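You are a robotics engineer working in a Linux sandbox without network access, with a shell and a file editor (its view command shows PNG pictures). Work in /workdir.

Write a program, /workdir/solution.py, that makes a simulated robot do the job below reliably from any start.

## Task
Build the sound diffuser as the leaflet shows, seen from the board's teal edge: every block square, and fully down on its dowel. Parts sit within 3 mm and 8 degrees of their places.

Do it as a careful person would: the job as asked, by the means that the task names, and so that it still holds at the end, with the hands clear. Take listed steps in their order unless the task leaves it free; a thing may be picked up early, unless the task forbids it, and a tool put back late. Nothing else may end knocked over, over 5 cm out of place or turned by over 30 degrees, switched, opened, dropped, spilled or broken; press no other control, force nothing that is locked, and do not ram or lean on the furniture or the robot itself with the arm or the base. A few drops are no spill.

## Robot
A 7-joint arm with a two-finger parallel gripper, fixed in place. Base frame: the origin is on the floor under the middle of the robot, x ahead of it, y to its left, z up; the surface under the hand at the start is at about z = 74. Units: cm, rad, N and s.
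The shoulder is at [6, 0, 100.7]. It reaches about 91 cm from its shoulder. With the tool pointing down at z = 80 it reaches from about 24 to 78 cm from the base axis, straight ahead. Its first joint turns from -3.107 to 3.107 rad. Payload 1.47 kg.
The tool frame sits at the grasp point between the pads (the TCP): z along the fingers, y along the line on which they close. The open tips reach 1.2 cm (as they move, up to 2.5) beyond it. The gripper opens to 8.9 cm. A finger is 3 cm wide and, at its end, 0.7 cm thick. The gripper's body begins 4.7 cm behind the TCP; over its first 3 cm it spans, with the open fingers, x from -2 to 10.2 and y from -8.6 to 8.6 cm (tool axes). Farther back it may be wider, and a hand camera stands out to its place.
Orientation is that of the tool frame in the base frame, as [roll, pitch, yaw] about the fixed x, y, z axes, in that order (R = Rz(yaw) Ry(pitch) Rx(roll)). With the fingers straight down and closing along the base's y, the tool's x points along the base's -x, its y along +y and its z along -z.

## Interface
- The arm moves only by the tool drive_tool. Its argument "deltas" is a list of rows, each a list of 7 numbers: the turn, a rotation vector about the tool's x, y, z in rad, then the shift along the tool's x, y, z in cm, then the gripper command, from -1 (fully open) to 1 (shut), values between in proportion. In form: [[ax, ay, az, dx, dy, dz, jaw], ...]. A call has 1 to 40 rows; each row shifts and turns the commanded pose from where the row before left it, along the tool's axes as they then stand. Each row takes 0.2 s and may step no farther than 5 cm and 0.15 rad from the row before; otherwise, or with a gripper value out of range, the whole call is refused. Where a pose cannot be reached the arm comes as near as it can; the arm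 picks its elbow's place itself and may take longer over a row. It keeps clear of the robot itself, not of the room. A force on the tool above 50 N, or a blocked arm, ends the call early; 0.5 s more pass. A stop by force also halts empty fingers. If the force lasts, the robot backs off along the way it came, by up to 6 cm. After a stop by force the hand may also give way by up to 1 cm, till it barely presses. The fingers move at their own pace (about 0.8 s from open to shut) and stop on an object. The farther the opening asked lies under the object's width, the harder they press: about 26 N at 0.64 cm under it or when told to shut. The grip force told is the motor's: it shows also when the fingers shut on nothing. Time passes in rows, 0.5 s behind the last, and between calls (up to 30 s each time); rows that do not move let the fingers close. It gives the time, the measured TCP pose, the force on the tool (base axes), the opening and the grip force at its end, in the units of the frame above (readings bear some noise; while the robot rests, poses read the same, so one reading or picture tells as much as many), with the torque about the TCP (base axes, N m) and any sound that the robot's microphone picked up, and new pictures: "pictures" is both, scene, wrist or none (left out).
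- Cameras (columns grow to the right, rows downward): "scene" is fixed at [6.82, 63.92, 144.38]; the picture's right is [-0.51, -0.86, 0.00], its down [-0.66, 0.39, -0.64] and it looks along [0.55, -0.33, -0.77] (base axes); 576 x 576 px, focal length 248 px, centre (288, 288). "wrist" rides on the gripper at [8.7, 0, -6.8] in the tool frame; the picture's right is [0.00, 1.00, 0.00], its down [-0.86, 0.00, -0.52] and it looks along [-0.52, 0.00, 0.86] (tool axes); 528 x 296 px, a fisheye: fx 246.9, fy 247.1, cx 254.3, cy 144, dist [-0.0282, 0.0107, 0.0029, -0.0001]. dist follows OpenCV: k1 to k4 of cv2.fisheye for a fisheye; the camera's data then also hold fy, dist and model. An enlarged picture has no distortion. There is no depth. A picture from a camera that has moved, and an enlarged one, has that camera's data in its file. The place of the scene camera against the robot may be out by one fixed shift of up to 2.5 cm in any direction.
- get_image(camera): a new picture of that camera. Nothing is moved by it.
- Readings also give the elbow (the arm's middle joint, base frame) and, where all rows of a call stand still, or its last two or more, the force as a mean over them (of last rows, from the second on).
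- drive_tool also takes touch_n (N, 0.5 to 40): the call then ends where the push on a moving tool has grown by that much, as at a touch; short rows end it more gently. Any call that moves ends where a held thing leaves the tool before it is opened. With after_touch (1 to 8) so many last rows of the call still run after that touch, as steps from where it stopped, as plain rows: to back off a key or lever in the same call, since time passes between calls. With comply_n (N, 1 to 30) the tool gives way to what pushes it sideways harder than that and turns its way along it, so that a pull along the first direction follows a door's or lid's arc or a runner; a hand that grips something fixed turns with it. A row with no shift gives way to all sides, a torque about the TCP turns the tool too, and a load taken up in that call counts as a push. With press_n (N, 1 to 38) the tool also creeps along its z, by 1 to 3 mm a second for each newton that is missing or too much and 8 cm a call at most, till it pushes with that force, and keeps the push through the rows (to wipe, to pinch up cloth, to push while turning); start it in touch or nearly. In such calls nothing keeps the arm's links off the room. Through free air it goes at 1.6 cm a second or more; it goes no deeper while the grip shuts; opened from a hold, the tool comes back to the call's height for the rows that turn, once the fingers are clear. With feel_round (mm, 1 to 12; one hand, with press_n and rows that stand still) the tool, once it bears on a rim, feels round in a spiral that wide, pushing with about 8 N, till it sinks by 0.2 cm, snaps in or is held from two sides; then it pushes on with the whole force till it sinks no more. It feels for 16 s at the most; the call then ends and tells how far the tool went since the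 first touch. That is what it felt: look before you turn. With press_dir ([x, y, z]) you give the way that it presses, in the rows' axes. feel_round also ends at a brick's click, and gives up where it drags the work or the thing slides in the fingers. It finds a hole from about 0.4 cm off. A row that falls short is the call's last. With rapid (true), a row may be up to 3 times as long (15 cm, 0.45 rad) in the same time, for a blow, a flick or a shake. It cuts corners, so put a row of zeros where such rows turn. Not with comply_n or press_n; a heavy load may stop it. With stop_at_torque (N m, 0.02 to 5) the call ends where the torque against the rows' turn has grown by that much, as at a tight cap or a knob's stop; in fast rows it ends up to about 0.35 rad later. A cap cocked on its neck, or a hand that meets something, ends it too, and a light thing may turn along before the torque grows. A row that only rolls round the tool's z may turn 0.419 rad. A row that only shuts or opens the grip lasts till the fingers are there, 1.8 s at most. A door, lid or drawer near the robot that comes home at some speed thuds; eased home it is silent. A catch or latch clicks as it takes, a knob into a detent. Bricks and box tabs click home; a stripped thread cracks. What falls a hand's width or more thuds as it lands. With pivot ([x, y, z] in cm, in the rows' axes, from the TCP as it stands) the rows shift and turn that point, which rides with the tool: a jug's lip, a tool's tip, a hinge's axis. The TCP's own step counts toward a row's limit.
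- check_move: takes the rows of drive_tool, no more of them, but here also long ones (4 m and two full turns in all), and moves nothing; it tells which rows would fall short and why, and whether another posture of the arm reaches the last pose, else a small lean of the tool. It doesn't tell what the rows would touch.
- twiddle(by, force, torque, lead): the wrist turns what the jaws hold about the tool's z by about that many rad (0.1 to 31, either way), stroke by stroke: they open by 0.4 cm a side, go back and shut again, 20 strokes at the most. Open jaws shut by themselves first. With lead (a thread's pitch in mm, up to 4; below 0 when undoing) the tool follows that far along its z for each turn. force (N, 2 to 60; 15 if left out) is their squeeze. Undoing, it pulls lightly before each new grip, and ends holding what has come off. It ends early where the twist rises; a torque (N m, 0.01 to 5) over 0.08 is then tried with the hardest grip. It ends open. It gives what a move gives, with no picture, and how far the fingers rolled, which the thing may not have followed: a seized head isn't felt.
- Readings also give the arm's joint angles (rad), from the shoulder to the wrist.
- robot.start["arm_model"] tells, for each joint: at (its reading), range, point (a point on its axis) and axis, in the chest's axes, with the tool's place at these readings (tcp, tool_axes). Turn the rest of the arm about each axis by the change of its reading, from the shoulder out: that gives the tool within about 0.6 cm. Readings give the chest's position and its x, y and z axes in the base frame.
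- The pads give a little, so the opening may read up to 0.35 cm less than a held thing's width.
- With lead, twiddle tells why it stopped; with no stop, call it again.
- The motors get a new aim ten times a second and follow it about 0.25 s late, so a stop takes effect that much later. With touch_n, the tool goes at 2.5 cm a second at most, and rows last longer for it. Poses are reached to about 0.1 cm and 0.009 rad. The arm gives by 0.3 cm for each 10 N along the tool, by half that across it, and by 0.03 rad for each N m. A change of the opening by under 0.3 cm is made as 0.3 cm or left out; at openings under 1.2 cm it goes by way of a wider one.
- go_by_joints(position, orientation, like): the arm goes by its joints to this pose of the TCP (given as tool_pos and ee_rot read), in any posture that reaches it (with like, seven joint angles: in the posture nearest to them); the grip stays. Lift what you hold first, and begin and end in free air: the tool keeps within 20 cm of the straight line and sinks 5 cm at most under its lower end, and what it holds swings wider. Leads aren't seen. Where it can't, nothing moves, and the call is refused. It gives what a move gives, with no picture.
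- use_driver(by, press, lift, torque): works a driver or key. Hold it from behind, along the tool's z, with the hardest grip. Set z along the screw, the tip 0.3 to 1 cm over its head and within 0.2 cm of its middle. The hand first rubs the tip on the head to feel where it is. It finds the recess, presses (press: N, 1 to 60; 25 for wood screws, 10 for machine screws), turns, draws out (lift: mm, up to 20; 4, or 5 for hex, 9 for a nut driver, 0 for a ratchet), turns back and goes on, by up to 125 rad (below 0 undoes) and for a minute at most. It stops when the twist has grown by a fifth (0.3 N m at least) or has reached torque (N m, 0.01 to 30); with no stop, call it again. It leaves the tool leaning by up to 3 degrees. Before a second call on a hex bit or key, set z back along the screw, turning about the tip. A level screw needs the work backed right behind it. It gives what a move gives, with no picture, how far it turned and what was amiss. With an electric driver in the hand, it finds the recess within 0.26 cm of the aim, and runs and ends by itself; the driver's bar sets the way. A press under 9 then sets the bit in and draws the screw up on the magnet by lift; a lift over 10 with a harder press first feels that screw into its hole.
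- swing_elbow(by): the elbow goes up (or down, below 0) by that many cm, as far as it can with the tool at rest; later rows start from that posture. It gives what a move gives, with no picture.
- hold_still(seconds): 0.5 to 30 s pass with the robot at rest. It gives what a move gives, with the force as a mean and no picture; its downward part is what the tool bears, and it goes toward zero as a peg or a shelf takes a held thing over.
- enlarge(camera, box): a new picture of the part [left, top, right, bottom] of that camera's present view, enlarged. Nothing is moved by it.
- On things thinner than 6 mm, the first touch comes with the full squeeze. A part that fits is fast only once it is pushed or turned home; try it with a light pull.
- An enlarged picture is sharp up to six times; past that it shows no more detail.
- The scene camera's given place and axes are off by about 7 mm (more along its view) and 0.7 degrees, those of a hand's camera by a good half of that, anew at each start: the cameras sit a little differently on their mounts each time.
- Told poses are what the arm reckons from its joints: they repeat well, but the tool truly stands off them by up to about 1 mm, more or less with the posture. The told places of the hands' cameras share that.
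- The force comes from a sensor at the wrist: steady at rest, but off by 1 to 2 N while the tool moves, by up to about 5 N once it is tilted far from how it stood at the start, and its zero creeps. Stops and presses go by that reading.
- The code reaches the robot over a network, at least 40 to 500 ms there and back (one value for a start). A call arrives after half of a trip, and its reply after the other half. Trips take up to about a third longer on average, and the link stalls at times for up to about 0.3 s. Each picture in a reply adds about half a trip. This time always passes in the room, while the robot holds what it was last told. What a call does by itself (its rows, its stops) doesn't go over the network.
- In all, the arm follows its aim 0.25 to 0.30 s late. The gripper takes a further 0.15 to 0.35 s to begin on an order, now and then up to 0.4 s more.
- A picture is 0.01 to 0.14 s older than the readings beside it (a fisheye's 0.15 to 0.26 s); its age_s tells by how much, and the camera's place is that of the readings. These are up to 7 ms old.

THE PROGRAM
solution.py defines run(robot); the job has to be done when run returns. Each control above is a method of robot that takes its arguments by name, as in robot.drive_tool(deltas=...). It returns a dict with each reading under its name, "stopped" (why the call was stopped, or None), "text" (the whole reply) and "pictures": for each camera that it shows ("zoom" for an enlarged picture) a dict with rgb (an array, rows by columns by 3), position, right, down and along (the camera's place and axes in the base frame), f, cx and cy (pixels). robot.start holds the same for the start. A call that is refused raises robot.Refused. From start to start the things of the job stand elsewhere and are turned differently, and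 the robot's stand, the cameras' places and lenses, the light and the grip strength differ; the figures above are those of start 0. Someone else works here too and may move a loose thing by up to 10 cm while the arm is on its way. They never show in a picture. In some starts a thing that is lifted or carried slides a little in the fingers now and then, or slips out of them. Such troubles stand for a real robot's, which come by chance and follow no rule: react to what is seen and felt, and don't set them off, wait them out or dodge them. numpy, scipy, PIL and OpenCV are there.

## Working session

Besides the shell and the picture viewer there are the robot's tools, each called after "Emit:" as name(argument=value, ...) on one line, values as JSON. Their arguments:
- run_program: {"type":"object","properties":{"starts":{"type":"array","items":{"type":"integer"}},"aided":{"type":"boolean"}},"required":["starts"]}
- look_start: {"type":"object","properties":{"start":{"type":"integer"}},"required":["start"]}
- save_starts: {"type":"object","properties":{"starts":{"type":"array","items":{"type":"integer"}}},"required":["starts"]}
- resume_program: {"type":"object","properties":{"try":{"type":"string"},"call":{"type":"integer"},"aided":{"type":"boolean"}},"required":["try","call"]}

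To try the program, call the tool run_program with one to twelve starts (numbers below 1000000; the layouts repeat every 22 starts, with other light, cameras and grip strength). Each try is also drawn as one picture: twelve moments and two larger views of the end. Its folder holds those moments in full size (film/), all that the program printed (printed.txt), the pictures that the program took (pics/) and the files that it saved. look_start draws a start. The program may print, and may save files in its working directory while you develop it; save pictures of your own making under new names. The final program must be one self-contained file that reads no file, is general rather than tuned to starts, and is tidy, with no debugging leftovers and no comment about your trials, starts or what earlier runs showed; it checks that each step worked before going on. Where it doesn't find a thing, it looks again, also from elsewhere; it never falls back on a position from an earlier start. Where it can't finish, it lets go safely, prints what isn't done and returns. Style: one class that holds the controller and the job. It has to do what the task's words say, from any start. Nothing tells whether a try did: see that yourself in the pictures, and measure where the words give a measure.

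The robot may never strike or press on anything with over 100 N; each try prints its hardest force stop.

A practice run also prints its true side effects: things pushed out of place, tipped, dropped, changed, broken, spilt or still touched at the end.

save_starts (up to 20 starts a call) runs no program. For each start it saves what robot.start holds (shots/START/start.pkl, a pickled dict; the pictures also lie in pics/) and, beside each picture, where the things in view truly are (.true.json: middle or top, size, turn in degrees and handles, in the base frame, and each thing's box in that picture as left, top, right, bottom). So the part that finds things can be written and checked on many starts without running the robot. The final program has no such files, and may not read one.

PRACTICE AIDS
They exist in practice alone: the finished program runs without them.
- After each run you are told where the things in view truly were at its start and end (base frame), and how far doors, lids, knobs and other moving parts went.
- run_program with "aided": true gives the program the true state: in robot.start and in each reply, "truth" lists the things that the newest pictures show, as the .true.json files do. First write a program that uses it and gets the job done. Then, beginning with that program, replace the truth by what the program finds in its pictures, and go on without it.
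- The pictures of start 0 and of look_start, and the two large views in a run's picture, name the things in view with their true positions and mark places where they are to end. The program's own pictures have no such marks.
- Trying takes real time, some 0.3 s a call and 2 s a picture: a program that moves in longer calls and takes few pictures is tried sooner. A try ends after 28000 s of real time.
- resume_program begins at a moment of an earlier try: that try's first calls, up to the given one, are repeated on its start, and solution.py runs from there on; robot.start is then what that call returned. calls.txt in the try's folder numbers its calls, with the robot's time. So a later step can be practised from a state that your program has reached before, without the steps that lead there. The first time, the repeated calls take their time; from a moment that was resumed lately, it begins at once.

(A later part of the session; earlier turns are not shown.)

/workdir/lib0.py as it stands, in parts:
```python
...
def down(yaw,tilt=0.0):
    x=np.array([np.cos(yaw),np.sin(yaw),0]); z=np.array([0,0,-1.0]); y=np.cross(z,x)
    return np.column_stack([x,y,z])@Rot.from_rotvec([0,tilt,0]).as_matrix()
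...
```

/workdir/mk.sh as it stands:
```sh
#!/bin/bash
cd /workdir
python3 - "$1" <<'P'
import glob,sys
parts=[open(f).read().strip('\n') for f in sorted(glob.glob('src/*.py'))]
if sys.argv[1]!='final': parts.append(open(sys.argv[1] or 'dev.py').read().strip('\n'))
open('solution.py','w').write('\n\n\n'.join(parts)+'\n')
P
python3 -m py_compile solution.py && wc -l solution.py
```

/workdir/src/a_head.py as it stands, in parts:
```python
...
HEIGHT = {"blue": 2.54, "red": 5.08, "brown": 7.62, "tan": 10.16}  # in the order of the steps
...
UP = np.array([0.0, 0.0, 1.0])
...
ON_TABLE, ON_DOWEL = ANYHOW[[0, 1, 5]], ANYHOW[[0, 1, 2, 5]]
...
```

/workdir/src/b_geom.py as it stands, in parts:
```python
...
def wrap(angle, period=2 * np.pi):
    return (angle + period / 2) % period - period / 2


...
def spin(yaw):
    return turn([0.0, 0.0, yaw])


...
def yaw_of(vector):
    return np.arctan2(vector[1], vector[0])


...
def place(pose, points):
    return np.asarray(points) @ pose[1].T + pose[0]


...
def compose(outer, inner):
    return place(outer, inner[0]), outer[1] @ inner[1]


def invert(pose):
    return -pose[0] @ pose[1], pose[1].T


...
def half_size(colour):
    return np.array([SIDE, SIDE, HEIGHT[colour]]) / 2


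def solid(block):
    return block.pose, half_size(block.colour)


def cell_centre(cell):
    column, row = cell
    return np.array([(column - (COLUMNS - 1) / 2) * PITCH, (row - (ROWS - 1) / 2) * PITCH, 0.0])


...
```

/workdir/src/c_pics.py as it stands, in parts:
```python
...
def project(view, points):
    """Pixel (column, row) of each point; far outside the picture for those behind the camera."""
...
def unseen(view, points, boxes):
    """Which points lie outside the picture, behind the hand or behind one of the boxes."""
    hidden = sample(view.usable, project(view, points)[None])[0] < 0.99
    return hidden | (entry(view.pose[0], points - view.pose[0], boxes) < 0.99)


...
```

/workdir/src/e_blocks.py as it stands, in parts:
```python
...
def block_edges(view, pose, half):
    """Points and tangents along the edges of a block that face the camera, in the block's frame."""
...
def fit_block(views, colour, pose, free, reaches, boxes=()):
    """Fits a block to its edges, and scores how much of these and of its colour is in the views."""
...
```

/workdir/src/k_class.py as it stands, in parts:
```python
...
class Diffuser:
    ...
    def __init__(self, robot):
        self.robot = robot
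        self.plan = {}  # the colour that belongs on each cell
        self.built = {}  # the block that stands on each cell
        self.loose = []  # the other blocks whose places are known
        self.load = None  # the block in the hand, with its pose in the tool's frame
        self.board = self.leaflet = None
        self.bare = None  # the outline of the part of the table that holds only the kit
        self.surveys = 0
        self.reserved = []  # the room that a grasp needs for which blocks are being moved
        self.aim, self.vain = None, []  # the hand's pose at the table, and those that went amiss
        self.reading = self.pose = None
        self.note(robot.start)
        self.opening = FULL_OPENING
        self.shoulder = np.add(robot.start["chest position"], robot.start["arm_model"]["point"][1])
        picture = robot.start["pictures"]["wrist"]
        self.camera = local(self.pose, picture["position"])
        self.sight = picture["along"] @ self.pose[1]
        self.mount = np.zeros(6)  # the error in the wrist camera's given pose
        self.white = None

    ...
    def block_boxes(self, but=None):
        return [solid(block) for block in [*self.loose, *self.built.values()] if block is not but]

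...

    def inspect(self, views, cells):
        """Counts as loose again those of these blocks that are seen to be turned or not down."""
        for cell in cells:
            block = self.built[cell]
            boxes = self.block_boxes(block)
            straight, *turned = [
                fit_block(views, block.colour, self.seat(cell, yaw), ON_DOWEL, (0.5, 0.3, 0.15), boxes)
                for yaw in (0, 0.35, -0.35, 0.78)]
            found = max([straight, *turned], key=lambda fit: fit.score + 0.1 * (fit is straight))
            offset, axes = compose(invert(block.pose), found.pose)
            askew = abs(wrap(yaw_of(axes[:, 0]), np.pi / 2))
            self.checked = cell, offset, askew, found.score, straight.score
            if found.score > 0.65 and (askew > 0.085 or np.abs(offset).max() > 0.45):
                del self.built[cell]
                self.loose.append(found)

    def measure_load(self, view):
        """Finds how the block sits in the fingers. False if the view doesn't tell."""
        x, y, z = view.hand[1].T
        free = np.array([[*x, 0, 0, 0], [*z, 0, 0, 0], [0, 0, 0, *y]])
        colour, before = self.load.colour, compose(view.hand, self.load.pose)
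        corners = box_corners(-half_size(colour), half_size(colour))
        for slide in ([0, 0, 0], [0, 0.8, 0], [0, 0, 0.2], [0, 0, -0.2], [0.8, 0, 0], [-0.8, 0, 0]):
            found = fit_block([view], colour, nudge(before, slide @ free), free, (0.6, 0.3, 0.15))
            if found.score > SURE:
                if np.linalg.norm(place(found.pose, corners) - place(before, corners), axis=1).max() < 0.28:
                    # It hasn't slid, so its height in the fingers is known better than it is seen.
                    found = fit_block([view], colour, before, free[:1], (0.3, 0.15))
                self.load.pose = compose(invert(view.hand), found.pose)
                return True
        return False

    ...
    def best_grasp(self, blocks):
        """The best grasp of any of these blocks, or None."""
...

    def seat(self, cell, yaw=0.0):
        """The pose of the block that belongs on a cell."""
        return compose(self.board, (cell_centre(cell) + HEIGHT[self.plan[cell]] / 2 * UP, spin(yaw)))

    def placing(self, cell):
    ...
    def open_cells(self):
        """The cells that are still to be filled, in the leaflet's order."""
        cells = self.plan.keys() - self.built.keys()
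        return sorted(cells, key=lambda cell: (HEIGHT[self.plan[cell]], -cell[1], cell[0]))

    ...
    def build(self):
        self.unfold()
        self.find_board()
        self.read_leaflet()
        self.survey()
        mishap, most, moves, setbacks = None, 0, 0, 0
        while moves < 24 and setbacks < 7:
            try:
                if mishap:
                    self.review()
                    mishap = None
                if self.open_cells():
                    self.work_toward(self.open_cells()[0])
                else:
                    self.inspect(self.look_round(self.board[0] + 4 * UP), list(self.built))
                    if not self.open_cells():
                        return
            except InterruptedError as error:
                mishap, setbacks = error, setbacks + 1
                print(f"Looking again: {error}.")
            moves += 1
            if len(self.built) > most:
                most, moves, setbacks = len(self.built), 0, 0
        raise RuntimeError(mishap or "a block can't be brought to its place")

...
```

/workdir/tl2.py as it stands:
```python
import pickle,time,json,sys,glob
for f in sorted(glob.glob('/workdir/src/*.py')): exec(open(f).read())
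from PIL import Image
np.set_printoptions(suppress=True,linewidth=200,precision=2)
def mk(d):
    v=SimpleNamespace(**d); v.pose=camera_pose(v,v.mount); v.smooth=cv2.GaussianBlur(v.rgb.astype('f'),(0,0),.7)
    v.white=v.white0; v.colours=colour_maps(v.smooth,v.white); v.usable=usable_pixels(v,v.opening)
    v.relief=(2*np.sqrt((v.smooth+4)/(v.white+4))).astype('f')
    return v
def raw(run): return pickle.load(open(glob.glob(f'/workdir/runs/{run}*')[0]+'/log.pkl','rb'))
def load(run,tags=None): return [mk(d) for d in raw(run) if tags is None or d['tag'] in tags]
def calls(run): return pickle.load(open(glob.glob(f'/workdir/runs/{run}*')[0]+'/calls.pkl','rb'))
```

View /workdir/tmp/l.png

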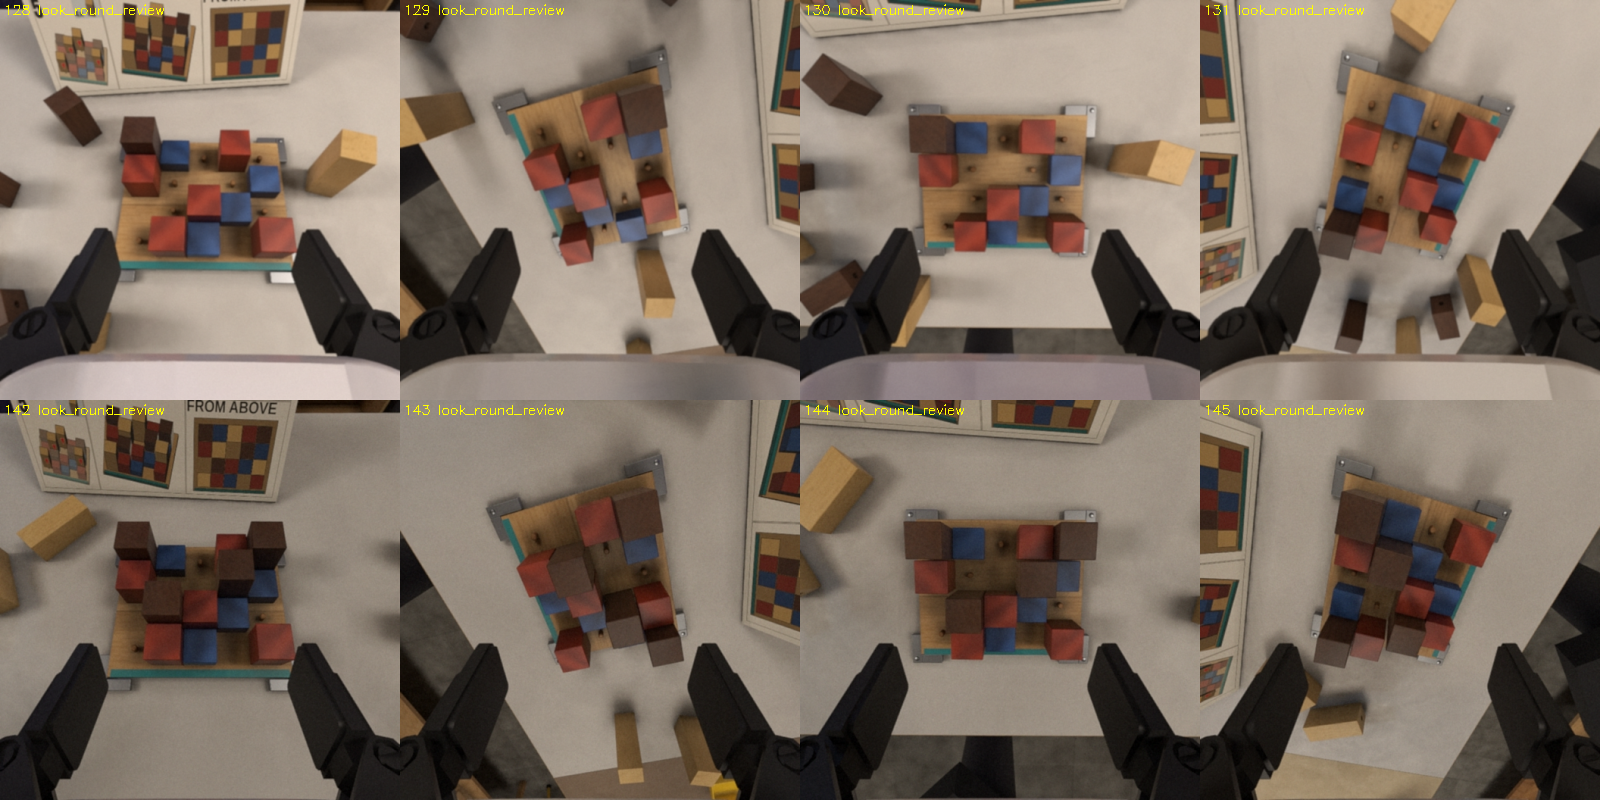

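```bash
cd /workdir && export OMP_NUM_THREADS=1 && cat > t_i.py <<'P'
from tl2 import *
for run,idx in (('014_start0',[128,129,130,131]),('014_start19',[142,143,144,145])):
    L=raw(run); V=[mk(L[i]) for i in idx]; v=V[0]
    ims=[]
    for c,b in v.built.items():
        boxes=[solid(o) for o in [*v.loose,*v.built.values()] if o is not b]
        out=[]
        for reaches in ((0.15,),(0.25,0.15),(0.5,0.3,0.15)):
            f=fit_block(V,b.colour,b.pose,ON_DOWEL,reaches,boxes)
            o,a=compose(invert(b.pose),f.pose)
            out.append('%s %.1f sc%.2f'%(o*10,np.degrees(yaw_of(a[:,0])),f.score))
        print(run,c,b.colour,' | '.join(out))
        if c==(2,0):
            for w in V:
                im=cv2.resize(w.rgb,None,fx=3,fy=3,interpolation=cv2.INTER_CUBIC)[...,::-1].copy()
                for pose,col in ((b.pose,(0,255,0)),(f.pose,(0,255,255))):
                    p,t=block_edges(w,pose,half_size(b.colour)); p=place(pose,p); p=p[~unseen(w,p,boxes)]
                    for q in project(w,p): cv2.circle(im,tuple(((q+.5)*3-.5).round().astype(int)),1,col,-1)
                x,y=((project(w,b.pose[0])+.5)*3).astype(int)
                ims.append(im[y-150:y+150,x-150:x+150])
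    cv2.imwrite('tmp/i_%s.png'%run,np.hstack(ims))
cv2.imwrite('tmp/l.png',np.vstack([cv2.imread('tmp/i_014_start0.png'),cv2.imread('tmp/i_014_start19.png')]))
P
python3 t_i.py
```

```text
014_start0 (1, 3) blue [0.53 0.38 0.93] 0.6 sc0.96 | [0.53 0.42 0.85] 0.5 sc0.95 | [0.5  0.53 0.71] 0.2 sc0.95
014_start0 (4, 2) blue [0.48 1.   0.29] -0.8 sc0.96 | [0.54 1.04 0.22] -1.0 sc0.96 | [0.52 1.01 0.25] -1.1 sc0.96
014_start0 (3, 1) blue [0.32 0.91 0.86] -0.0 sc0.90 | [0.43 0.96 0.85] -0.7 sc0.93 | [0.5  0.95 0.88] -0.8 sc0.92
014_start0 (2, 0) blue [0.37 1.1  0.74] -0.1 sc0.93 | [0.66 1.31 0.51] -0.8 sc0.92 | [ 0.98 -0.23  4.86] 0.6 sc0.82
014_start0 (3, 3) red [0.44 0.43 0.78] 0.0 sc0.89 | [0.44 0.44 0.74] 0.1 sc0.89 | [0.44 0.45 0.73] 0.0 sc0.89
014_start0 (0, 2) red [0.92 0.8  1.13] 0.4 sc0.87 | [0.84 0.85 1.01] 0.6 sc0.87 | [0.93 0.84 1.14] 0.6 sc0.87
014_start0 (2, 1) red [0.7  0.53 0.31] -0.1 sc0.89 | [0.73 0.57 0.33] 0.0 sc0.89 | [0.75 0.58 0.3 ] 0.1 sc0.89
014_start0 (1, 0) red [ 0.52  0.77 -0.06] 0.0 sc0.87 | [ 0.53  0.85 -0.01] 0.0 sc0.88 | [ 0.54  0.84 -0.02] 0.1 sc0.87
014_start0 (4, 0) red [0.49 0.95 0.29] -0.3 sc0.87 | [0.54 0.96 0.24] -0.4 sc0.87 | [0.55 0.96 0.22] -0.4 sc0.87
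014_start0 (0, 3) brown [0.47 0.14 0.12] -0.5 sc0.83 | [0.5  0.13 0.18] -0.5 sc0.83 | [0.48 0.15 0.16] -0.5 sc0.84
014_start19 (1, 3) blue [0.33 0.54 0.8 ] 0.3 sc0.96 | [0.36 0.59 0.74] 0.3 sc0.96 | [0.37 0.61 0.73] 0.4 sc0.96
014_start19 (4, 2) blue [-0.2   0.58  0.38] 0.7 sc0.93 | [-0.25  0.6   0.45] 0.6 sc0.93 | [-0.23  0.64  0.38] 0.4 sc0.93
014_start19 (3, 1) blue [-0.19  0.98  0.58] -0.4 sc0.92 | [-0.2   1.    0.55] -0.6 sc0.91 | [-0.2   1.01  0.57] -0.6 sc0.91
014_start19 (2, 0) blue [0.06 1.22 0.44] -0.7 sc0.93 | [0.13 1.23 0.53] -0.7 sc0.95 | [ 0.86 -0.17  5.94] -1.1 sc0.84
014_start19 (3, 3) red [-0.11  0.41  0.55] -1.3 sc0.91 | [-0.2   0.59  0.48] -1.8 sc0.92 | [-0.25  0.56  0.53] -2.1 sc0.94
014_start19 (0, 2) red [0.03 0.8  0.65] -0.1 sc0.87 | [0.08 0.97 0.7 ] -0.1 sc0.87 | [0.05 0.94 0.65] -0.1 sc0.87
014_start19 (2, 1) red [0.23 0.54 0.19] 0.3 sc0.88 | [0.29 0.64 0.29] 0.3 sc0.88 | [0.4  0.7  0.29] -0.1 sc0.88
014_start19 (1, 0) red [ 0.07  0.72 -0.13] -0.2 sc0.95 | [ 0.14  0.74 -0.03] -0.5 sc0.95 | [ 0.15  0.79 -0.04] -0.9 sc0.96
014_start19 (4, 0) red [-0.01  0.71  0.01] -0.2 sc0.89 | [-0.02  0.72  0.04] -0.2 sc0.89 | [-0.02  0.72  0.05] -0.2 sc0.89
014_start19 (0, 3) brown [0.2  0.24 0.66] -0.5 sc0.86 | [0.14 0.32 0.47] -0.8 sc0.86 | [0.15 0.35 0.46] -0.8 sc0.86
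014_start19 (4, 3) brown [-0.16  0.13  0.35] 0.3 sc0.86 | [-0.13  0.22  0.26] 0.2 sc0.85 | [-0.13  0.2   0.29] 0.3 sc0.85
014_start19 (3, 2) brown [0.17 0.02 0.88] 0.3 sc0.84 | [0.19 0.   0.84] 0.3 sc0.84 | [ 0.18 -0.01  0.88] 0.4 sc0.84
014_start19 (1, 1) brown [0.19 0.53 0.43] 0.0 sc0.86 | [0.18 0.59 0.42] 0.1 sc0.85 | [0.2  0.62 0.47] 0.1 sc0.85
```

View /workdir/tmp/l.png

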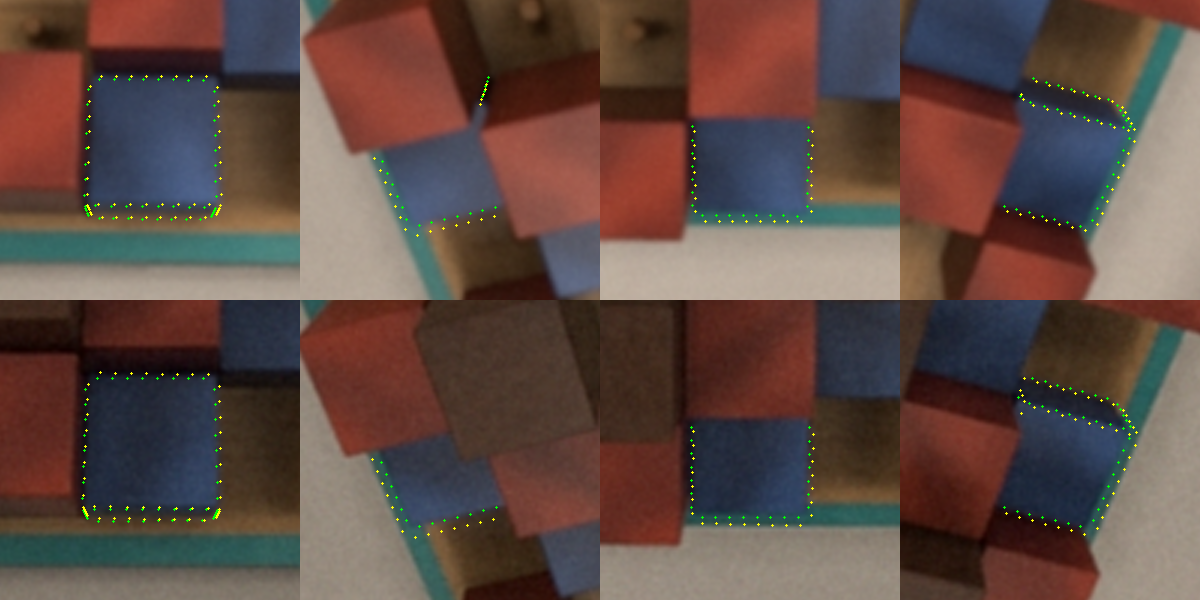

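```bash
cd /workdir && python3 - <<'P'
p='src/k_class.py'; s=open(p).read()
a=s.index('    def inspect(self'); b=s.index('    def measure_load')
s=s[:a]+'''    def inspect(self, views, cells):
        """Counts as loose again those of these blocks that are seen to be turned or not down."""
        for cell in cells:
            block = self.built.pop(cell)
            colour, boxes = block.colour, self.block_boxes()
            seated = fit_block(views, colour, block.pose, ON_DOWEL, (0.15, 0.15), boxes)
            others = [fit_block(views, colour, self.seat(cell, yaw, lift), ON_DOWEL, (0.5, 0.3, 0.15), boxes)
                      for yaw, lift in ((0, 0), (0, 1), (0.35, 0), (-0.35, 0), (0.78, 0))]
            found = max([seated, *others], key=lambda fit: fit.score + 0.1 * (fit is seated))
            offset, axes = compose(invert(block.pose), found.pose)
            askew = abs(wrap(yaw_of(axes[:, 0]), np.pi / 2))
            self.checked = cell, offset, askew, found.score, seated.score
            amiss = found.score > 0.65 and (askew > 0.085 or np.abs(offset).max() > 0.45)
            if amiss and self.best_grasp([found]):
                self.loose.append(found)
            else:
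                self.built[cell] = block
                self.amiss[cell] = amiss

'''+s[b:]
s=s.replace('''    def seat(self, cell, yaw=0.0):
        """The pose of the block that belongs on a cell."""
        return compose(self.board, (cell_centre(cell) + HEIGHT[self.plan[cell]] / 2 * UP, spin(yaw)))
''','''    def seat(self, cell, yaw=0.0, lift=0.0):
        """The pose of the block that belongs on a cell."""
        middle = cell_centre(cell) + (HEIGHT[self.plan[cell]] / 2 + lift) * UP
        return compose(self.board, (middle, spin(yaw)))
''')
s=s.replace('''        self.loose = []  # the other''','''        self.amiss = {}  # for each of these, whether it seems to sit wrong but can't be got at
        self.loose = []  # the other''')
s=s.replace('''                    if not self.open_cells():
                        return
''','''                    if any(self.amiss.values()):
                        raise RuntimeError("a block seems to sit wrong and can't be got at")
                    if not self.open_cells():
                        return
''')
open(p,'w').write(s)
P
./mk.sh && python3 -c "import solution"
```

```text
1526 solution.py
```

Emit:
run_program(starts=[0,19,2,4,5,7,8,9])

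```text
start 0: the program ran to its end; ended at 1441 s after 761 calls; force stops 0; side effects: none; picture: runs/015_start0/film.png
truly, at the start (base frame, cm): medium diffuser block middle [27.5, 48.9, 77.8], turned 46.0 degrees; short diffuser block middle [24.5, 78.5, 75.3], turned -23.0 degrees; tall diffuser block middle [26.6, 70.9, 79.1], turned 45.0 degrees; low diffuser block middle [63.3, 1.2, 76.5], turned -136.0 degrees; medium diffuser block middle [40.7, 63.0, 77.8], turned -89.0 degrees; low diffuser block middle [71.1, 28.9, 76.5], turned 151.0 degrees; tall diffuser block middle [73.2, 8.9, 79.1], turned 167.0 degrees; medium diffuser block middle [52.9, 20.9, 77.8], turned 22.0 degrees; short diffuser block middle [64.2, 44.4, 75.3], turned 122.0 degrees; medium diffuser block middle [25.5, 62.2, 77.8], turned 130.0 degrees; low diffuser block middle [44.6, 19.4, 76.5], turned -67.0 degrees; short diffuser block middle [34.8, 31.8, 75.3], turned 145.0 degrees; tall diffuser block middle [60.9, 30.1, 79.1], turned 29.0 degrees; tall diffuser block middle [24.8, 38.0, 79.1], turned 132.0 degrees; low diffuser block middle [54.2, 54.8, 76.5], turned -131.0 degrees; short diffuser block middle [16.9, 57.3, 75.3], turned 167.0 degrees
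truly, at the end (base frame, cm): medium diffuser block middle [56.3, 38.9, 79.3], turned 45.0 degrees; short diffuser block middle [41.7, 35.9, 76.8], turned -45.0 degrees; tall diffuser block middle [50.5, 44.7, 80.6], turned 45.0 degrees; low diffuser block middle [44.6, 38.9, 78.0], turned -45.0 degrees; medium diffuser block middle [41.7, 41.8, 79.3], turned -135.0 degrees; low diffuser block middle [38.8, 38.9, 78.0], turned -136.0 degrees; tall diffuser block middle [35.8, 41.8, 80.6], turned -135.0 degrees; medium diffuser block middle [44.6, 50.6, 79.3], turned 45.0 degrees; short diffuser block middle [53.4, 36.0, 76.8], turned 135.0 degrees; medium diffuser block middle [50.5, 38.9, 79.3], turned 135.0 degrees; low diffuser block middle [53.4, 41.8, 78.0], turned -45.0 degrees; short diffuser block middle [47.5, 47.7, 76.8], turned 135.0 degrees; tall diffuser block middle [44.6, 44.7, 80.6], turned 45.0 degrees; tall diffuser block middle [50.5, 33.0, 80.6], turned 135.0 degrees; low diffuser block middle [47.5, 30.1, 78.0], turned -135.0 degrees; short diffuser block middle [47.6, 35.9, 76.8], turned -135.0 degrees
Looking again: a block slipped out of the fingers.
Looking again: a block slipped out of the fingers.
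The diffuser is built.
built 17 calls 761 pics 139 t 1441.4

start 19: the program ran to its end; ended at 1743 s after 982 calls; force stops 0; side effects: none; picture: runs/015_start19/film.png
truly, at the start (base frame, cm): medium diffuser block middle [21.6, 73.4, 77.8], turned -145.0 degrees; short diffuser block middle [10.0, 62.6, 75.3], turned -110.0 degrees; tall diffuser block middle [24.5, 59.5, 79.1], turned -34.0 degrees; low diffuser block middle [55.3, 14.6, 76.5], turned -116.0 degrees; medium diffuser block middle [23.8, 36.5, 77.8], turned -59.0 degrees; low diffuser block middle [65.8, 33.0, 76.5], turned 101.0 degrees; tall diffuser block middle [65.5, 16.3, 79.1], turned 127.0 degrees; medium diffuser block middle [74.7, 8.9, 77.8], turned -30.0 degrees; short diffuser block middle [57.8, 23.8, 75.3], turned 170.0 degrees; medium diffuser block middle [17.1, 42.6, 77.8], turned -103.0 degrees; low diffuser block middle [60.9, 45.3, 76.5], turned 171.0 degrees; short diffuser block middle [28.0, 49.3, 75.3], turned 98.0 degrees; tall diffuser block middle [76.6, 21.6, 79.1], turned 109.0 degrees; tall diffuser block middle [32.3, 64.6, 79.1], turned -78.0 degrees; low diffuser block middle [25.8, 81.1, 76.5], turned -98.0 degrees; short diffuser block middle [41.7, 22.8, 75.3], turned 167.0 degrees
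truly, at the end (base frame, cm): medium diffuser block middle [41.6, 41.8, 79.3], turned 135.0 degrees; short diffuser block middle [47.5, 47.7, 76.8], turned -135.0 degrees; tall diffuser block middle [50.4, 44.8, 80.6], turned -45.0 degrees; low diffuser block middle [47.5, 30.1, 78.0], turned -45.0 degrees; medium diffuser block middle [56.3, 38.9, 79.3], turned -45.0 degrees; low diffuser block middle [53.4, 41.9, 78.0], turned 135.0 degrees; tall diffuser block middle [44.6, 44.8, 80.6], turned 135.0 degrees; medium diffuser block middle [50.4, 38.9, 79.3], turned 45.0 degrees; short diffuser block middle [53.4, 36.0, 76.8], turned 135.0 degrees; medium diffuser block middle [44.6, 50.6, 79.3], turned -135.0 degrees; low diffuser block middle [44.6, 38.9, 78.0], turned -135.0 degrees; short diffuser block middle [47.5, 36.0, 76.8], turned 45.0 degrees; tall diffuser block middle [35.8, 41.8, 80.6], turned 135.0 degrees; tall diffuser block middle [50.4, 33.1, 80.6], turned -135.0 degrees; low diffuser block middle [38.7, 38.9, 78.0], turned -135.0 degrees; short diffuser block middle [41.6, 36.0, 76.8], turned 135.0 degrees
Looking again: a block is not where it was.
Looking again: a block slipped out of the fingers.
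Looking again: a block slipped out of the fingers.
Looking again: a block slipped out of the fingers.
Looking again: a block slipped out of the fingers.
The diffuser is built.
built 17 calls 982 pics 210 t 1743.3

start 2: the program ran to its end; ended at 1169 s after 635 calls; force stops 0; side effects: none; picture: runs/015_start2/film.png
truly, at the start (base frame, cm): medium diffuser block middle [13.6, 48.7, 77.8], turned 121.0 degrees; short diffuser block middle [18.2, 35.8, 75.3], turned 87.0 degrees; tall diffuser block middle [39.7, 60.3, 79.1], turned -6.0 degrees; low diffuser block middle [24.6, 28.4, 76.5], turned -90.0 degrees; medium diffuser block middle [28.9, 52.8, 77.8], turned 51.0 degrees; low diffuser block middle [66.1, 25.7, 76.5], turned 77.0 degrees; tall diffuser block middle [59.3, 19.4, 79.1], turned 128.0 degrees; medium diffuser block middle [47.4, 10.7, 77.8], turned -104.0 degrees; short diffuser block middle [75.6, 19.5, 75.3], turned -119.0 degrees; medium diffuser block middle [8.0, 54.9, 77.8], turned -96.0 degrees; low diffuser block middle [33.0, 22.1, 76.5], turned 49.0 degrees; short diffuser block middle [27.8, 68.3, 75.3], turned 58.0 degrees; tall diffuser block middle [77.3, 11.1, 79.1], turned -70.0 degrees; tall diffuser block middle [22.4, 73.0, 79.1], turned 30.0 degrees; low diffuser block middle [16.6, 66.6, 76.5], turned -57.0 degrees; short diffuser block middle [28.8, 41.4, 75.3], turned 177.0 degrees
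truly, at the end (base frame, cm): medium diffuser block middle [41.6, 34.8, 79.3], turned 45.0 degrees; short diffuser block middle [47.5, 40.7, 76.8], turned 135.0 degrees; tall diffuser block middle [44.5, 37.8, 80.6], turned -45.0 degrees; low diffuser block middle [41.6, 40.7, 78.0], turned -135.0 degrees; medium diffuser block middle [56.3, 31.9, 79.3], turned 45.0 degrees; low diffuser block middle [44.5, 31.9, 78.0], turned 45.0 degrees; tall diffuser block middle [50.4, 37.7, 80.6], turned 135.0 degrees; medium diffuser block middle [50.4, 31.9, 79.3], turned -45.0 degrees; short diffuser block middle [41.6, 28.9, 76.8], turned -45.0 degrees; medium diffuser block middle [44.5, 43.6, 79.3], turned -135.0 degrees; low diffuser block middle [53.3, 34.8, 78.0], turned 45.0 degrees; short diffuser block middle [47.5, 29.0, 76.8], turned 135.0 degrees; tall diffuser block middle [50.4, 26.0, 80.6], turned -45.0 degrees; tall diffuser block middle [35.7, 34.8, 80.6], turned -45.0 degrees; low diffuser block middle [47.5, 23.1, 78.0], turned 135.0 degrees; short diffuser block middle [53.4, 29.0, 76.8], turned -135.0 degrees
Looking again: a block is not where it was.
The diffuser is built.
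built 17 calls 635 pics 111 t 1168.5

start 4: the program ran to its end; ended at 1035 s after 559 calls; force stops 0; side effects: none; picture: runs/015_start4/film.png
truly, at the start (base frame, cm): medium diffuser block middle [3.6, 49.7, 77.8], turned -12.0 degrees; short diffuser block middle [6.4, 60.2, 75.3], turned 25.0 degrees; tall diffuser block middle [25.1, 31.2, 79.1], turned 91.0 degrees; low diffuser block middle [60.3, 21.6, 76.5], turned 180.0 degrees; medium diffuser block middle [30.7, 48.6, 77.8], turned -41.0 degrees; low diffuser block middle [59.1, 12.3, 76.5], turned 110.0 degrees; tall diffuser block middle [55.3, 3.7, 79.1], turned -14.0 degrees; medium diffuser block middle [71.6, 16.4, 77.8], turned -46.0 degrees; short diffuser block middle [78.3, 7.9, 75.3], turned 87.0 degrees; medium diffuser block middle [18.4, 46.3, 77.8], turned 57.0 degrees; low diffuser block middle [33.8, 21.2, 76.5], turned 177.0 degrees; short diffuser block middle [23.9, 55.5, 75.3], turned 99.0 degrees; tall diffuser block middle [79.3, 18.2, 79.1], turned -87.0 degrees; tall diffuser block middle [14.0, 57.3, 79.1], turned 30.0 degrees; low diffuser block middle [40.5, 60.6, 76.5], turned 74.0 degrees; short diffuser block middle [10.7, 41.7, 75.3], turned 77.0 degrees
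truly, at the end (base frame, cm): medium diffuser block middle [41.0, 47.1, 79.3], turned -45.0 degrees; short diffuser block middle [43.9, 32.5, 76.8], turned -45.0 degrees; tall diffuser block middle [41.0, 41.3, 80.6], turned 45.0 degrees; low diffuser block middle [41.0, 35.4, 78.0], turned -135.0 degrees; medium diffuser block middle [38.1, 38.3, 79.3], turned -45.0 degrees; low diffuser block middle [49.8, 38.3, 78.0], turned 135.0 degrees; tall diffuser block middle [46.9, 41.3, 80.6], turned 45.0 degrees; medium diffuser block middle [46.9, 35.4, 79.3], turned -45.0 degrees; short diffuser block middle [38.1, 32.5, 76.8], turned 135.0 degrees; medium diffuser block middle [52.8, 35.4, 79.3], turned 45.0 degrees; low diffuser block middle [35.1, 35.4, 78.0], turned -135.0 degrees; short diffuser block middle [49.8, 32.5, 76.8], turned 135.0 degrees; tall diffuser block middle [32.2, 38.3, 80.6], turned -45.0 degrees; tall diffuser block middle [46.9, 29.5, 80.6], turned -45.0 degrees; low diffuser block middle [38.1, 44.2, 78.0], turned 45.0 degrees; short diffuser block middle [43.9, 44.2, 76.8], turned 45.0 degrees
The diffuser is built.
built 17 calls 559 pics 98 t 1034.8

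start 5: the program ran to its end; ended at 1698 s after 855 calls; force stops 0; side effects: none; picture: runs/015_start5/film.png
truly, at the start (base frame, cm): medium diffuser block middle [33.0, 56.8, 77.8], turned 168.0 degrees; short diffuser block middle [17.4, 59.9, 75.3], turned 127.0 degrees; tall diffuser block middle [24.1, 48.6, 79.1], turned -126.0 degrees; low diffuser block middle [45.4, 20.5, 76.5], turned -12.0 degrees; medium diffuser block middle [37.2, 25.5, 77.8], turned 7.0 degrees; low diffuser block middle [73.0, -1.4, 76.5], turned 89.0 degrees; tall diffuser block middle [58.7, 1.7, 79.1], turned 53.0 degrees; medium diffuser block middle [79.5, 16.8, 77.8], turned -150.0 degrees; short diffuser block middle [85.5, 9.4, 75.3], turned 125.0 degrees; medium diffuser block middle [26.4, 37.3, 77.8], turned -57.0 degrees; low diffuser block middle [59.0, 12.9, 76.5], turned -19.0 degrees; short diffuser block middle [43.5, 46.8, 75.3], turned 83.0 degrees; tall diffuser block middle [68.5, 22.7, 79.1], turned 74.0 degrees; tall diffuser block middle [24.9, 69.6, 79.1], turned 83.0 degrees; low diffuser block middle [41.7, 66.4, 76.5], turned 65.0 degrees; short diffuser block middle [12.4, 48.5, 75.3], turned 67.0 degrees
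truly, at the end (base frame, cm): medium diffuser block middle [51.6, 43.5, 79.3], turned 135.0 degrees; short diffuser block middle [60.4, 28.8, 76.8], turned 137.0 degrees; tall diffuser block middle [57.5, 37.6, 80.6], turned -135.0 degrees; low diffuser block middle [51.6, 31.7, 78.0], turned 45.0 degrees; medium diffuser block middle [63.3, 31.7, 79.3], turned 46.0 degrees; low diffuser block middle [60.4, 34.7, 78.0], turned 135.0 degrees; tall diffuser block middle [42.8, 34.7, 80.6], turned -135.0 degrees; medium diffuser block middle [48.7, 34.7, 79.3], turned -135.0 degrees; short diffuser block middle [48.6, 28.8, 76.8], turned -135.0 degrees; medium diffuser block middle [57.5, 31.7, 79.3], turned -45.0 degrees; low diffuser block middle [48.7, 40.5, 78.0], turned -45.0 degrees; short diffuser block middle [54.5, 28.8, 76.8], turned 47.0 degrees; tall diffuser block middle [51.6, 37.6, 80.6], turned 135.0 degrees; tall diffuser block middle [57.5, 25.9, 80.6], turned 45.0 degrees; low diffuser block middle [54.5, 23.0, 78.0], turned 134.0 degrees; short diffuser block middle [54.6, 40.5, 76.8], turned 135.0 degrees
Looking again: a block slipped out of the fingers.
Looking again: a block is not where it was.
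Looking again: a block slipped out of the fingers.
The diffuser is built.
built 17 calls 855 pics 169 t 1697.7

start 7: the program ran to its end; ended at 994 s after 557 calls; force stops 0; side effects: none; picture: runs/015_start7/film.png
truly, at the start (base frame, cm): medium diffuser block middle [37.2, 42.6, 77.8], turned -60.0 degrees; short diffuser block middle [69.8, 37.3, 75.3], turned -115.0 degrees; tall diffuser block middle [61.9, 27.2, 79.1], turned 84.0 degrees; low diffuser block middle [68.9, -23.7, 76.5], turned -105.0 degrees; medium diffuser block middle [33.4, 21.3, 77.8], turned 129.0 degrees; low diffuser block middle [49.5, -23.8, 76.5], turned 166.0 degrees; tall diffuser block middle [37.4, -24.9, 79.1], turned -45.0 degrees; medium diffuser block middle [36.5, 1.1, 77.8], turned 160.0 degrees; short diffuser block middle [35.4, -32.7, 75.3], turned -175.0 degrees; medium diffuser block middle [59.4, 40.1, 77.8], turned -43.0 degrees; low diffuser block middle [52.0, -32.7, 76.5], turned -72.0 degrees; short diffuser block middle [35.2, 34.9, 75.3], turned -25.0 degrees; tall diffuser block middle [58.8, -17.0, 79.1], turned 32.0 degrees; tall diffuser block middle [73.3, 44.6, 79.1], turned -62.0 degrees; low diffuser block middle [47.7, 44.6, 76.5], turned -71.0 degrees; short diffuser block middle [49.5, 28.7, 75.3], turned 24.0 degrees
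truly, at the end (base frame, cm): medium diffuser block middle [49.0, 10.2, 79.3], turned -90.0 degrees; short diffuser block middle [44.9, 6.0, 76.8], turned -89.0 degrees; tall diffuser block middle [53.2, 10.2, 80.6], turned 90.0 degrees; low diffuser block middle [57.3, 1.8, 78.0], turned -90.0 degrees; medium diffuser block middle [57.3, 14.3, 79.3], turned 90.0 degrees; low diffuser block middle [53.2, 14.3, 78.0], turned -180.0 degrees; tall diffuser block middle [57.3, 6.0, 80.6], turned 0.0 degrees; medium diffuser block middle [53.2, 1.9, 79.3], turned -180.0 degrees; short diffuser block middle [49.0, 1.9, 76.8], turned -92.0 degrees; medium diffuser block middle [57.3, -2.3, 79.3], turned -90.0 degrees; low diffuser block middle [44.9, 10.2, 78.0], turned 0.0 degrees; short diffuser block middle [53.2, -2.3, 76.8], turned -90.0 degrees; tall diffuser block middle [49.0, -2.3, 80.6], turned 90.0 degrees; tall diffuser block middle [44.9, 14.3, 80.6], turned -90.0 degrees; low diffuser block middle [49.0, 6.0, 78.0], turned -90.0 degrees; short diffuser block middle [57.3, 10.2, 76.8], turned 0.0 degrees
The diffuser is built.
built 17 calls 557 pics 97 t 993.6

start 8: the program ran to its end; ended at 1455 s after 858 calls; force stops 0; side effects: none; picture: runs/015_start8/film.png
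truly, at the start (base frame, cm): medium diffuser block middle [30.6, 57.7, 77.8], turned -61.0 degrees; short diffuser block middle [20.6, 39.0, 75.3], turned 127.0 degrees; tall diffuser block middle [36.2, 17.0, 79.1], turned -111.0 degrees; low diffuser block middle [48.8, 3.9, 76.5], turned 172.0 degrees; medium diffuser block middle [37.8, 66.7, 77.8], turned -158.0 degrees; low diffuser block middle [69.8, -8.3, 76.5], turned 156.0 degrees; tall diffuser block middle [78.2, 8.7, 79.1], turned -44.0 degrees; medium diffuser block middle [57.2, -0.9, 77.8], turned 77.0 degrees; short diffuser block middle [63.7, 14.6, 75.3], turned -178.0 degrees; medium diffuser block middle [27.5, 25.0, 77.8], turned 70.0 degrees; low diffuser block middle [67.3, -16.3, 76.5], turned -145.0 degrees; short diffuser block middle [20.6, 49.3, 75.3], turned 21.0 degrees; tall diffuser block middle [78.4, -4.8, 79.1], turned 38.0 degrees; tall diffuser block middle [32.3, 37.9, 79.1], turned 150.0 degrees; low diffuser block middle [37.6, 45.3, 76.5], turned -59.0 degrees; short diffuser block middle [45.4, 53.6, 75.3], turned 36.0 degrees
truly, at the end (base frame, cm): medium diffuser block middle [54.0, 28.2, 79.3], turned -45.0 degrees; short diffuser block middle [51.1, 25.3, 76.8], turned 135.0 degrees; tall diffuser block middle [54.0, 34.1, 80.6], turned -135.0 degrees; low diffuser block middle [57.0, 31.2, 78.0], turned -135.0 degrees; medium diffuser block middle [45.2, 31.2, 79.3], turned -135.0 degrees; low diffuser block middle [42.3, 28.2, 78.0], turned 135.0 degrees; tall diffuser block middle [48.2, 34.1, 80.6], turned -45.0 degrees; medium diffuser block middle [48.2, 40.0, 79.3], turned 135.0 degrees; short diffuser block middle [51.1, 37.1, 76.8], turned -135.0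 degrees; medium diffuser block middle [59.9, 28.2, 79.3], turned 45.0 degrees; low diffuser block middle [48.2, 28.2, 78.0], turned -135.0 degrees; short diffuser block middle [45.2, 25.3, 76.8], turned -45.0 degrees; tall diffuser block middle [54.1, 22.4, 80.6], turned 45.0 degrees; tall diffuser block middle [39.4, 31.2, 80.6], turned 45.0 degrees; low diffuser block middle [45.2, 37.1, 78.0], turned -45.0 degrees; short diffuser block middle [57.0, 25.3, 76.8], turned 45.0 degrees
Looking again: a block slipped out of the fingers.
Looking again: a block is not where it was.
Looking again: a block slipped out of the fingers.
Looking again: a block slipped out of the fingers.
The diffuser is built.
built 17 calls 858 pics 175 t 1455.2

start 9: the program ran to its end; ended at 1059 s after 546 calls; force stops 0; side effects: none; picture: runs/015_start9/film.png
truly, at the start (base frame, cm): medium diffuser block middle [28.3, 69.2, 77.8], turned 20.0 degrees; short diffuser block middle [16.1, 66.9, 75.3], turned -124.0 degrees; tall diffuser block middle [2.0, 51.3, 79.1], turned -11.0 degrees; low diffuser block middle [60.3, 34.3, 76.5], turned 164.0 degrees; medium diffuser block middle [29.5, 58.1, 77.8], turned -99.0 degrees; low diffuser block middle [71.8, 23.6, 76.5], turned -20.0 degrees; tall diffuser block middle [59.1, 20.7, 79.1], turned 55.0 degrees; medium diffuser block middle [43.7, 17.9, 77.8], turned -32.0 degrees; short diffuser block middle [62.9, 9.1, 75.3], turned -163.0 degrees; medium diffuser block middle [14.2, 46.7, 77.8], turned -14.0 degrees; low diffuser block middle [49.9, 7.3, 76.5], turned 101.0 degrees; short diffuser block middle [30.0, 29.3, 75.3], turned -131.0 degrees; tall diffuser block middle [54.8, 12.4, 79.1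], turned 95.0 degrees; tall diffuser block middle [35.1, 65.3, 79.1], turned -38.0 degrees; low diffuser block middle [15.8, 78.4, 76.5], turned 175.0 degrees; short diffuser block middle [20.2, 56.1, 75.3], turned -64.0 degrees
truly, at the end (base frame, cm): medium diffuser block middle [34.5, 41.9, 79.3], turned -46.0 degrees; short diffuser block middle [46.2, 36.1, 76.8], turned -135.0 degrees; tall diffuser block middle [37.4, 44.9, 80.6], turned -45.0 degrees; low diffuser block middle [37.4, 39.0, 78.0], turned 135.0 degrees; medium diffuser block middle [49.1, 39.0, 79.3], turned -135.0 degrees; low diffuser block middle [34.5, 47.8, 78.0], turned 44.0 degrees; tall diffuser block middle [43.3, 33.1, 80.6], turned 45.0 degrees; medium diffuser block middle [43.3, 39.0, 79.3], turned -46.0 degrees; short diffuser block middle [34.5, 36.1, 76.8], turned -135.0 degrees; medium diffuser block middle [37.4, 50.7, 79.3], turned -45.0 degrees; low diffuser block middle [31.5, 39.0, 78.0], turned 134.0 degrees; short diffuser block middle [40.4, 47.8, 76.8], turned -135.0 degrees; tall diffuser block middle [43.3, 44.8, 80.6], turned 135.0 degrees; tall diffuser block middle [28.6, 41.9, 80.6], turned -45.0 degrees; low diffuser block middle [40.3, 30.2, 78.0], turned 134.0 degrees; short diffuser block middle [40.3, 36.1, 76.8], turned 135.0 degrees
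Not finished: a block seems to sit wrong and can't be got at. Blocks not on their dowels: all.
built 17 calls 546 pics 98 t 1059.2
```

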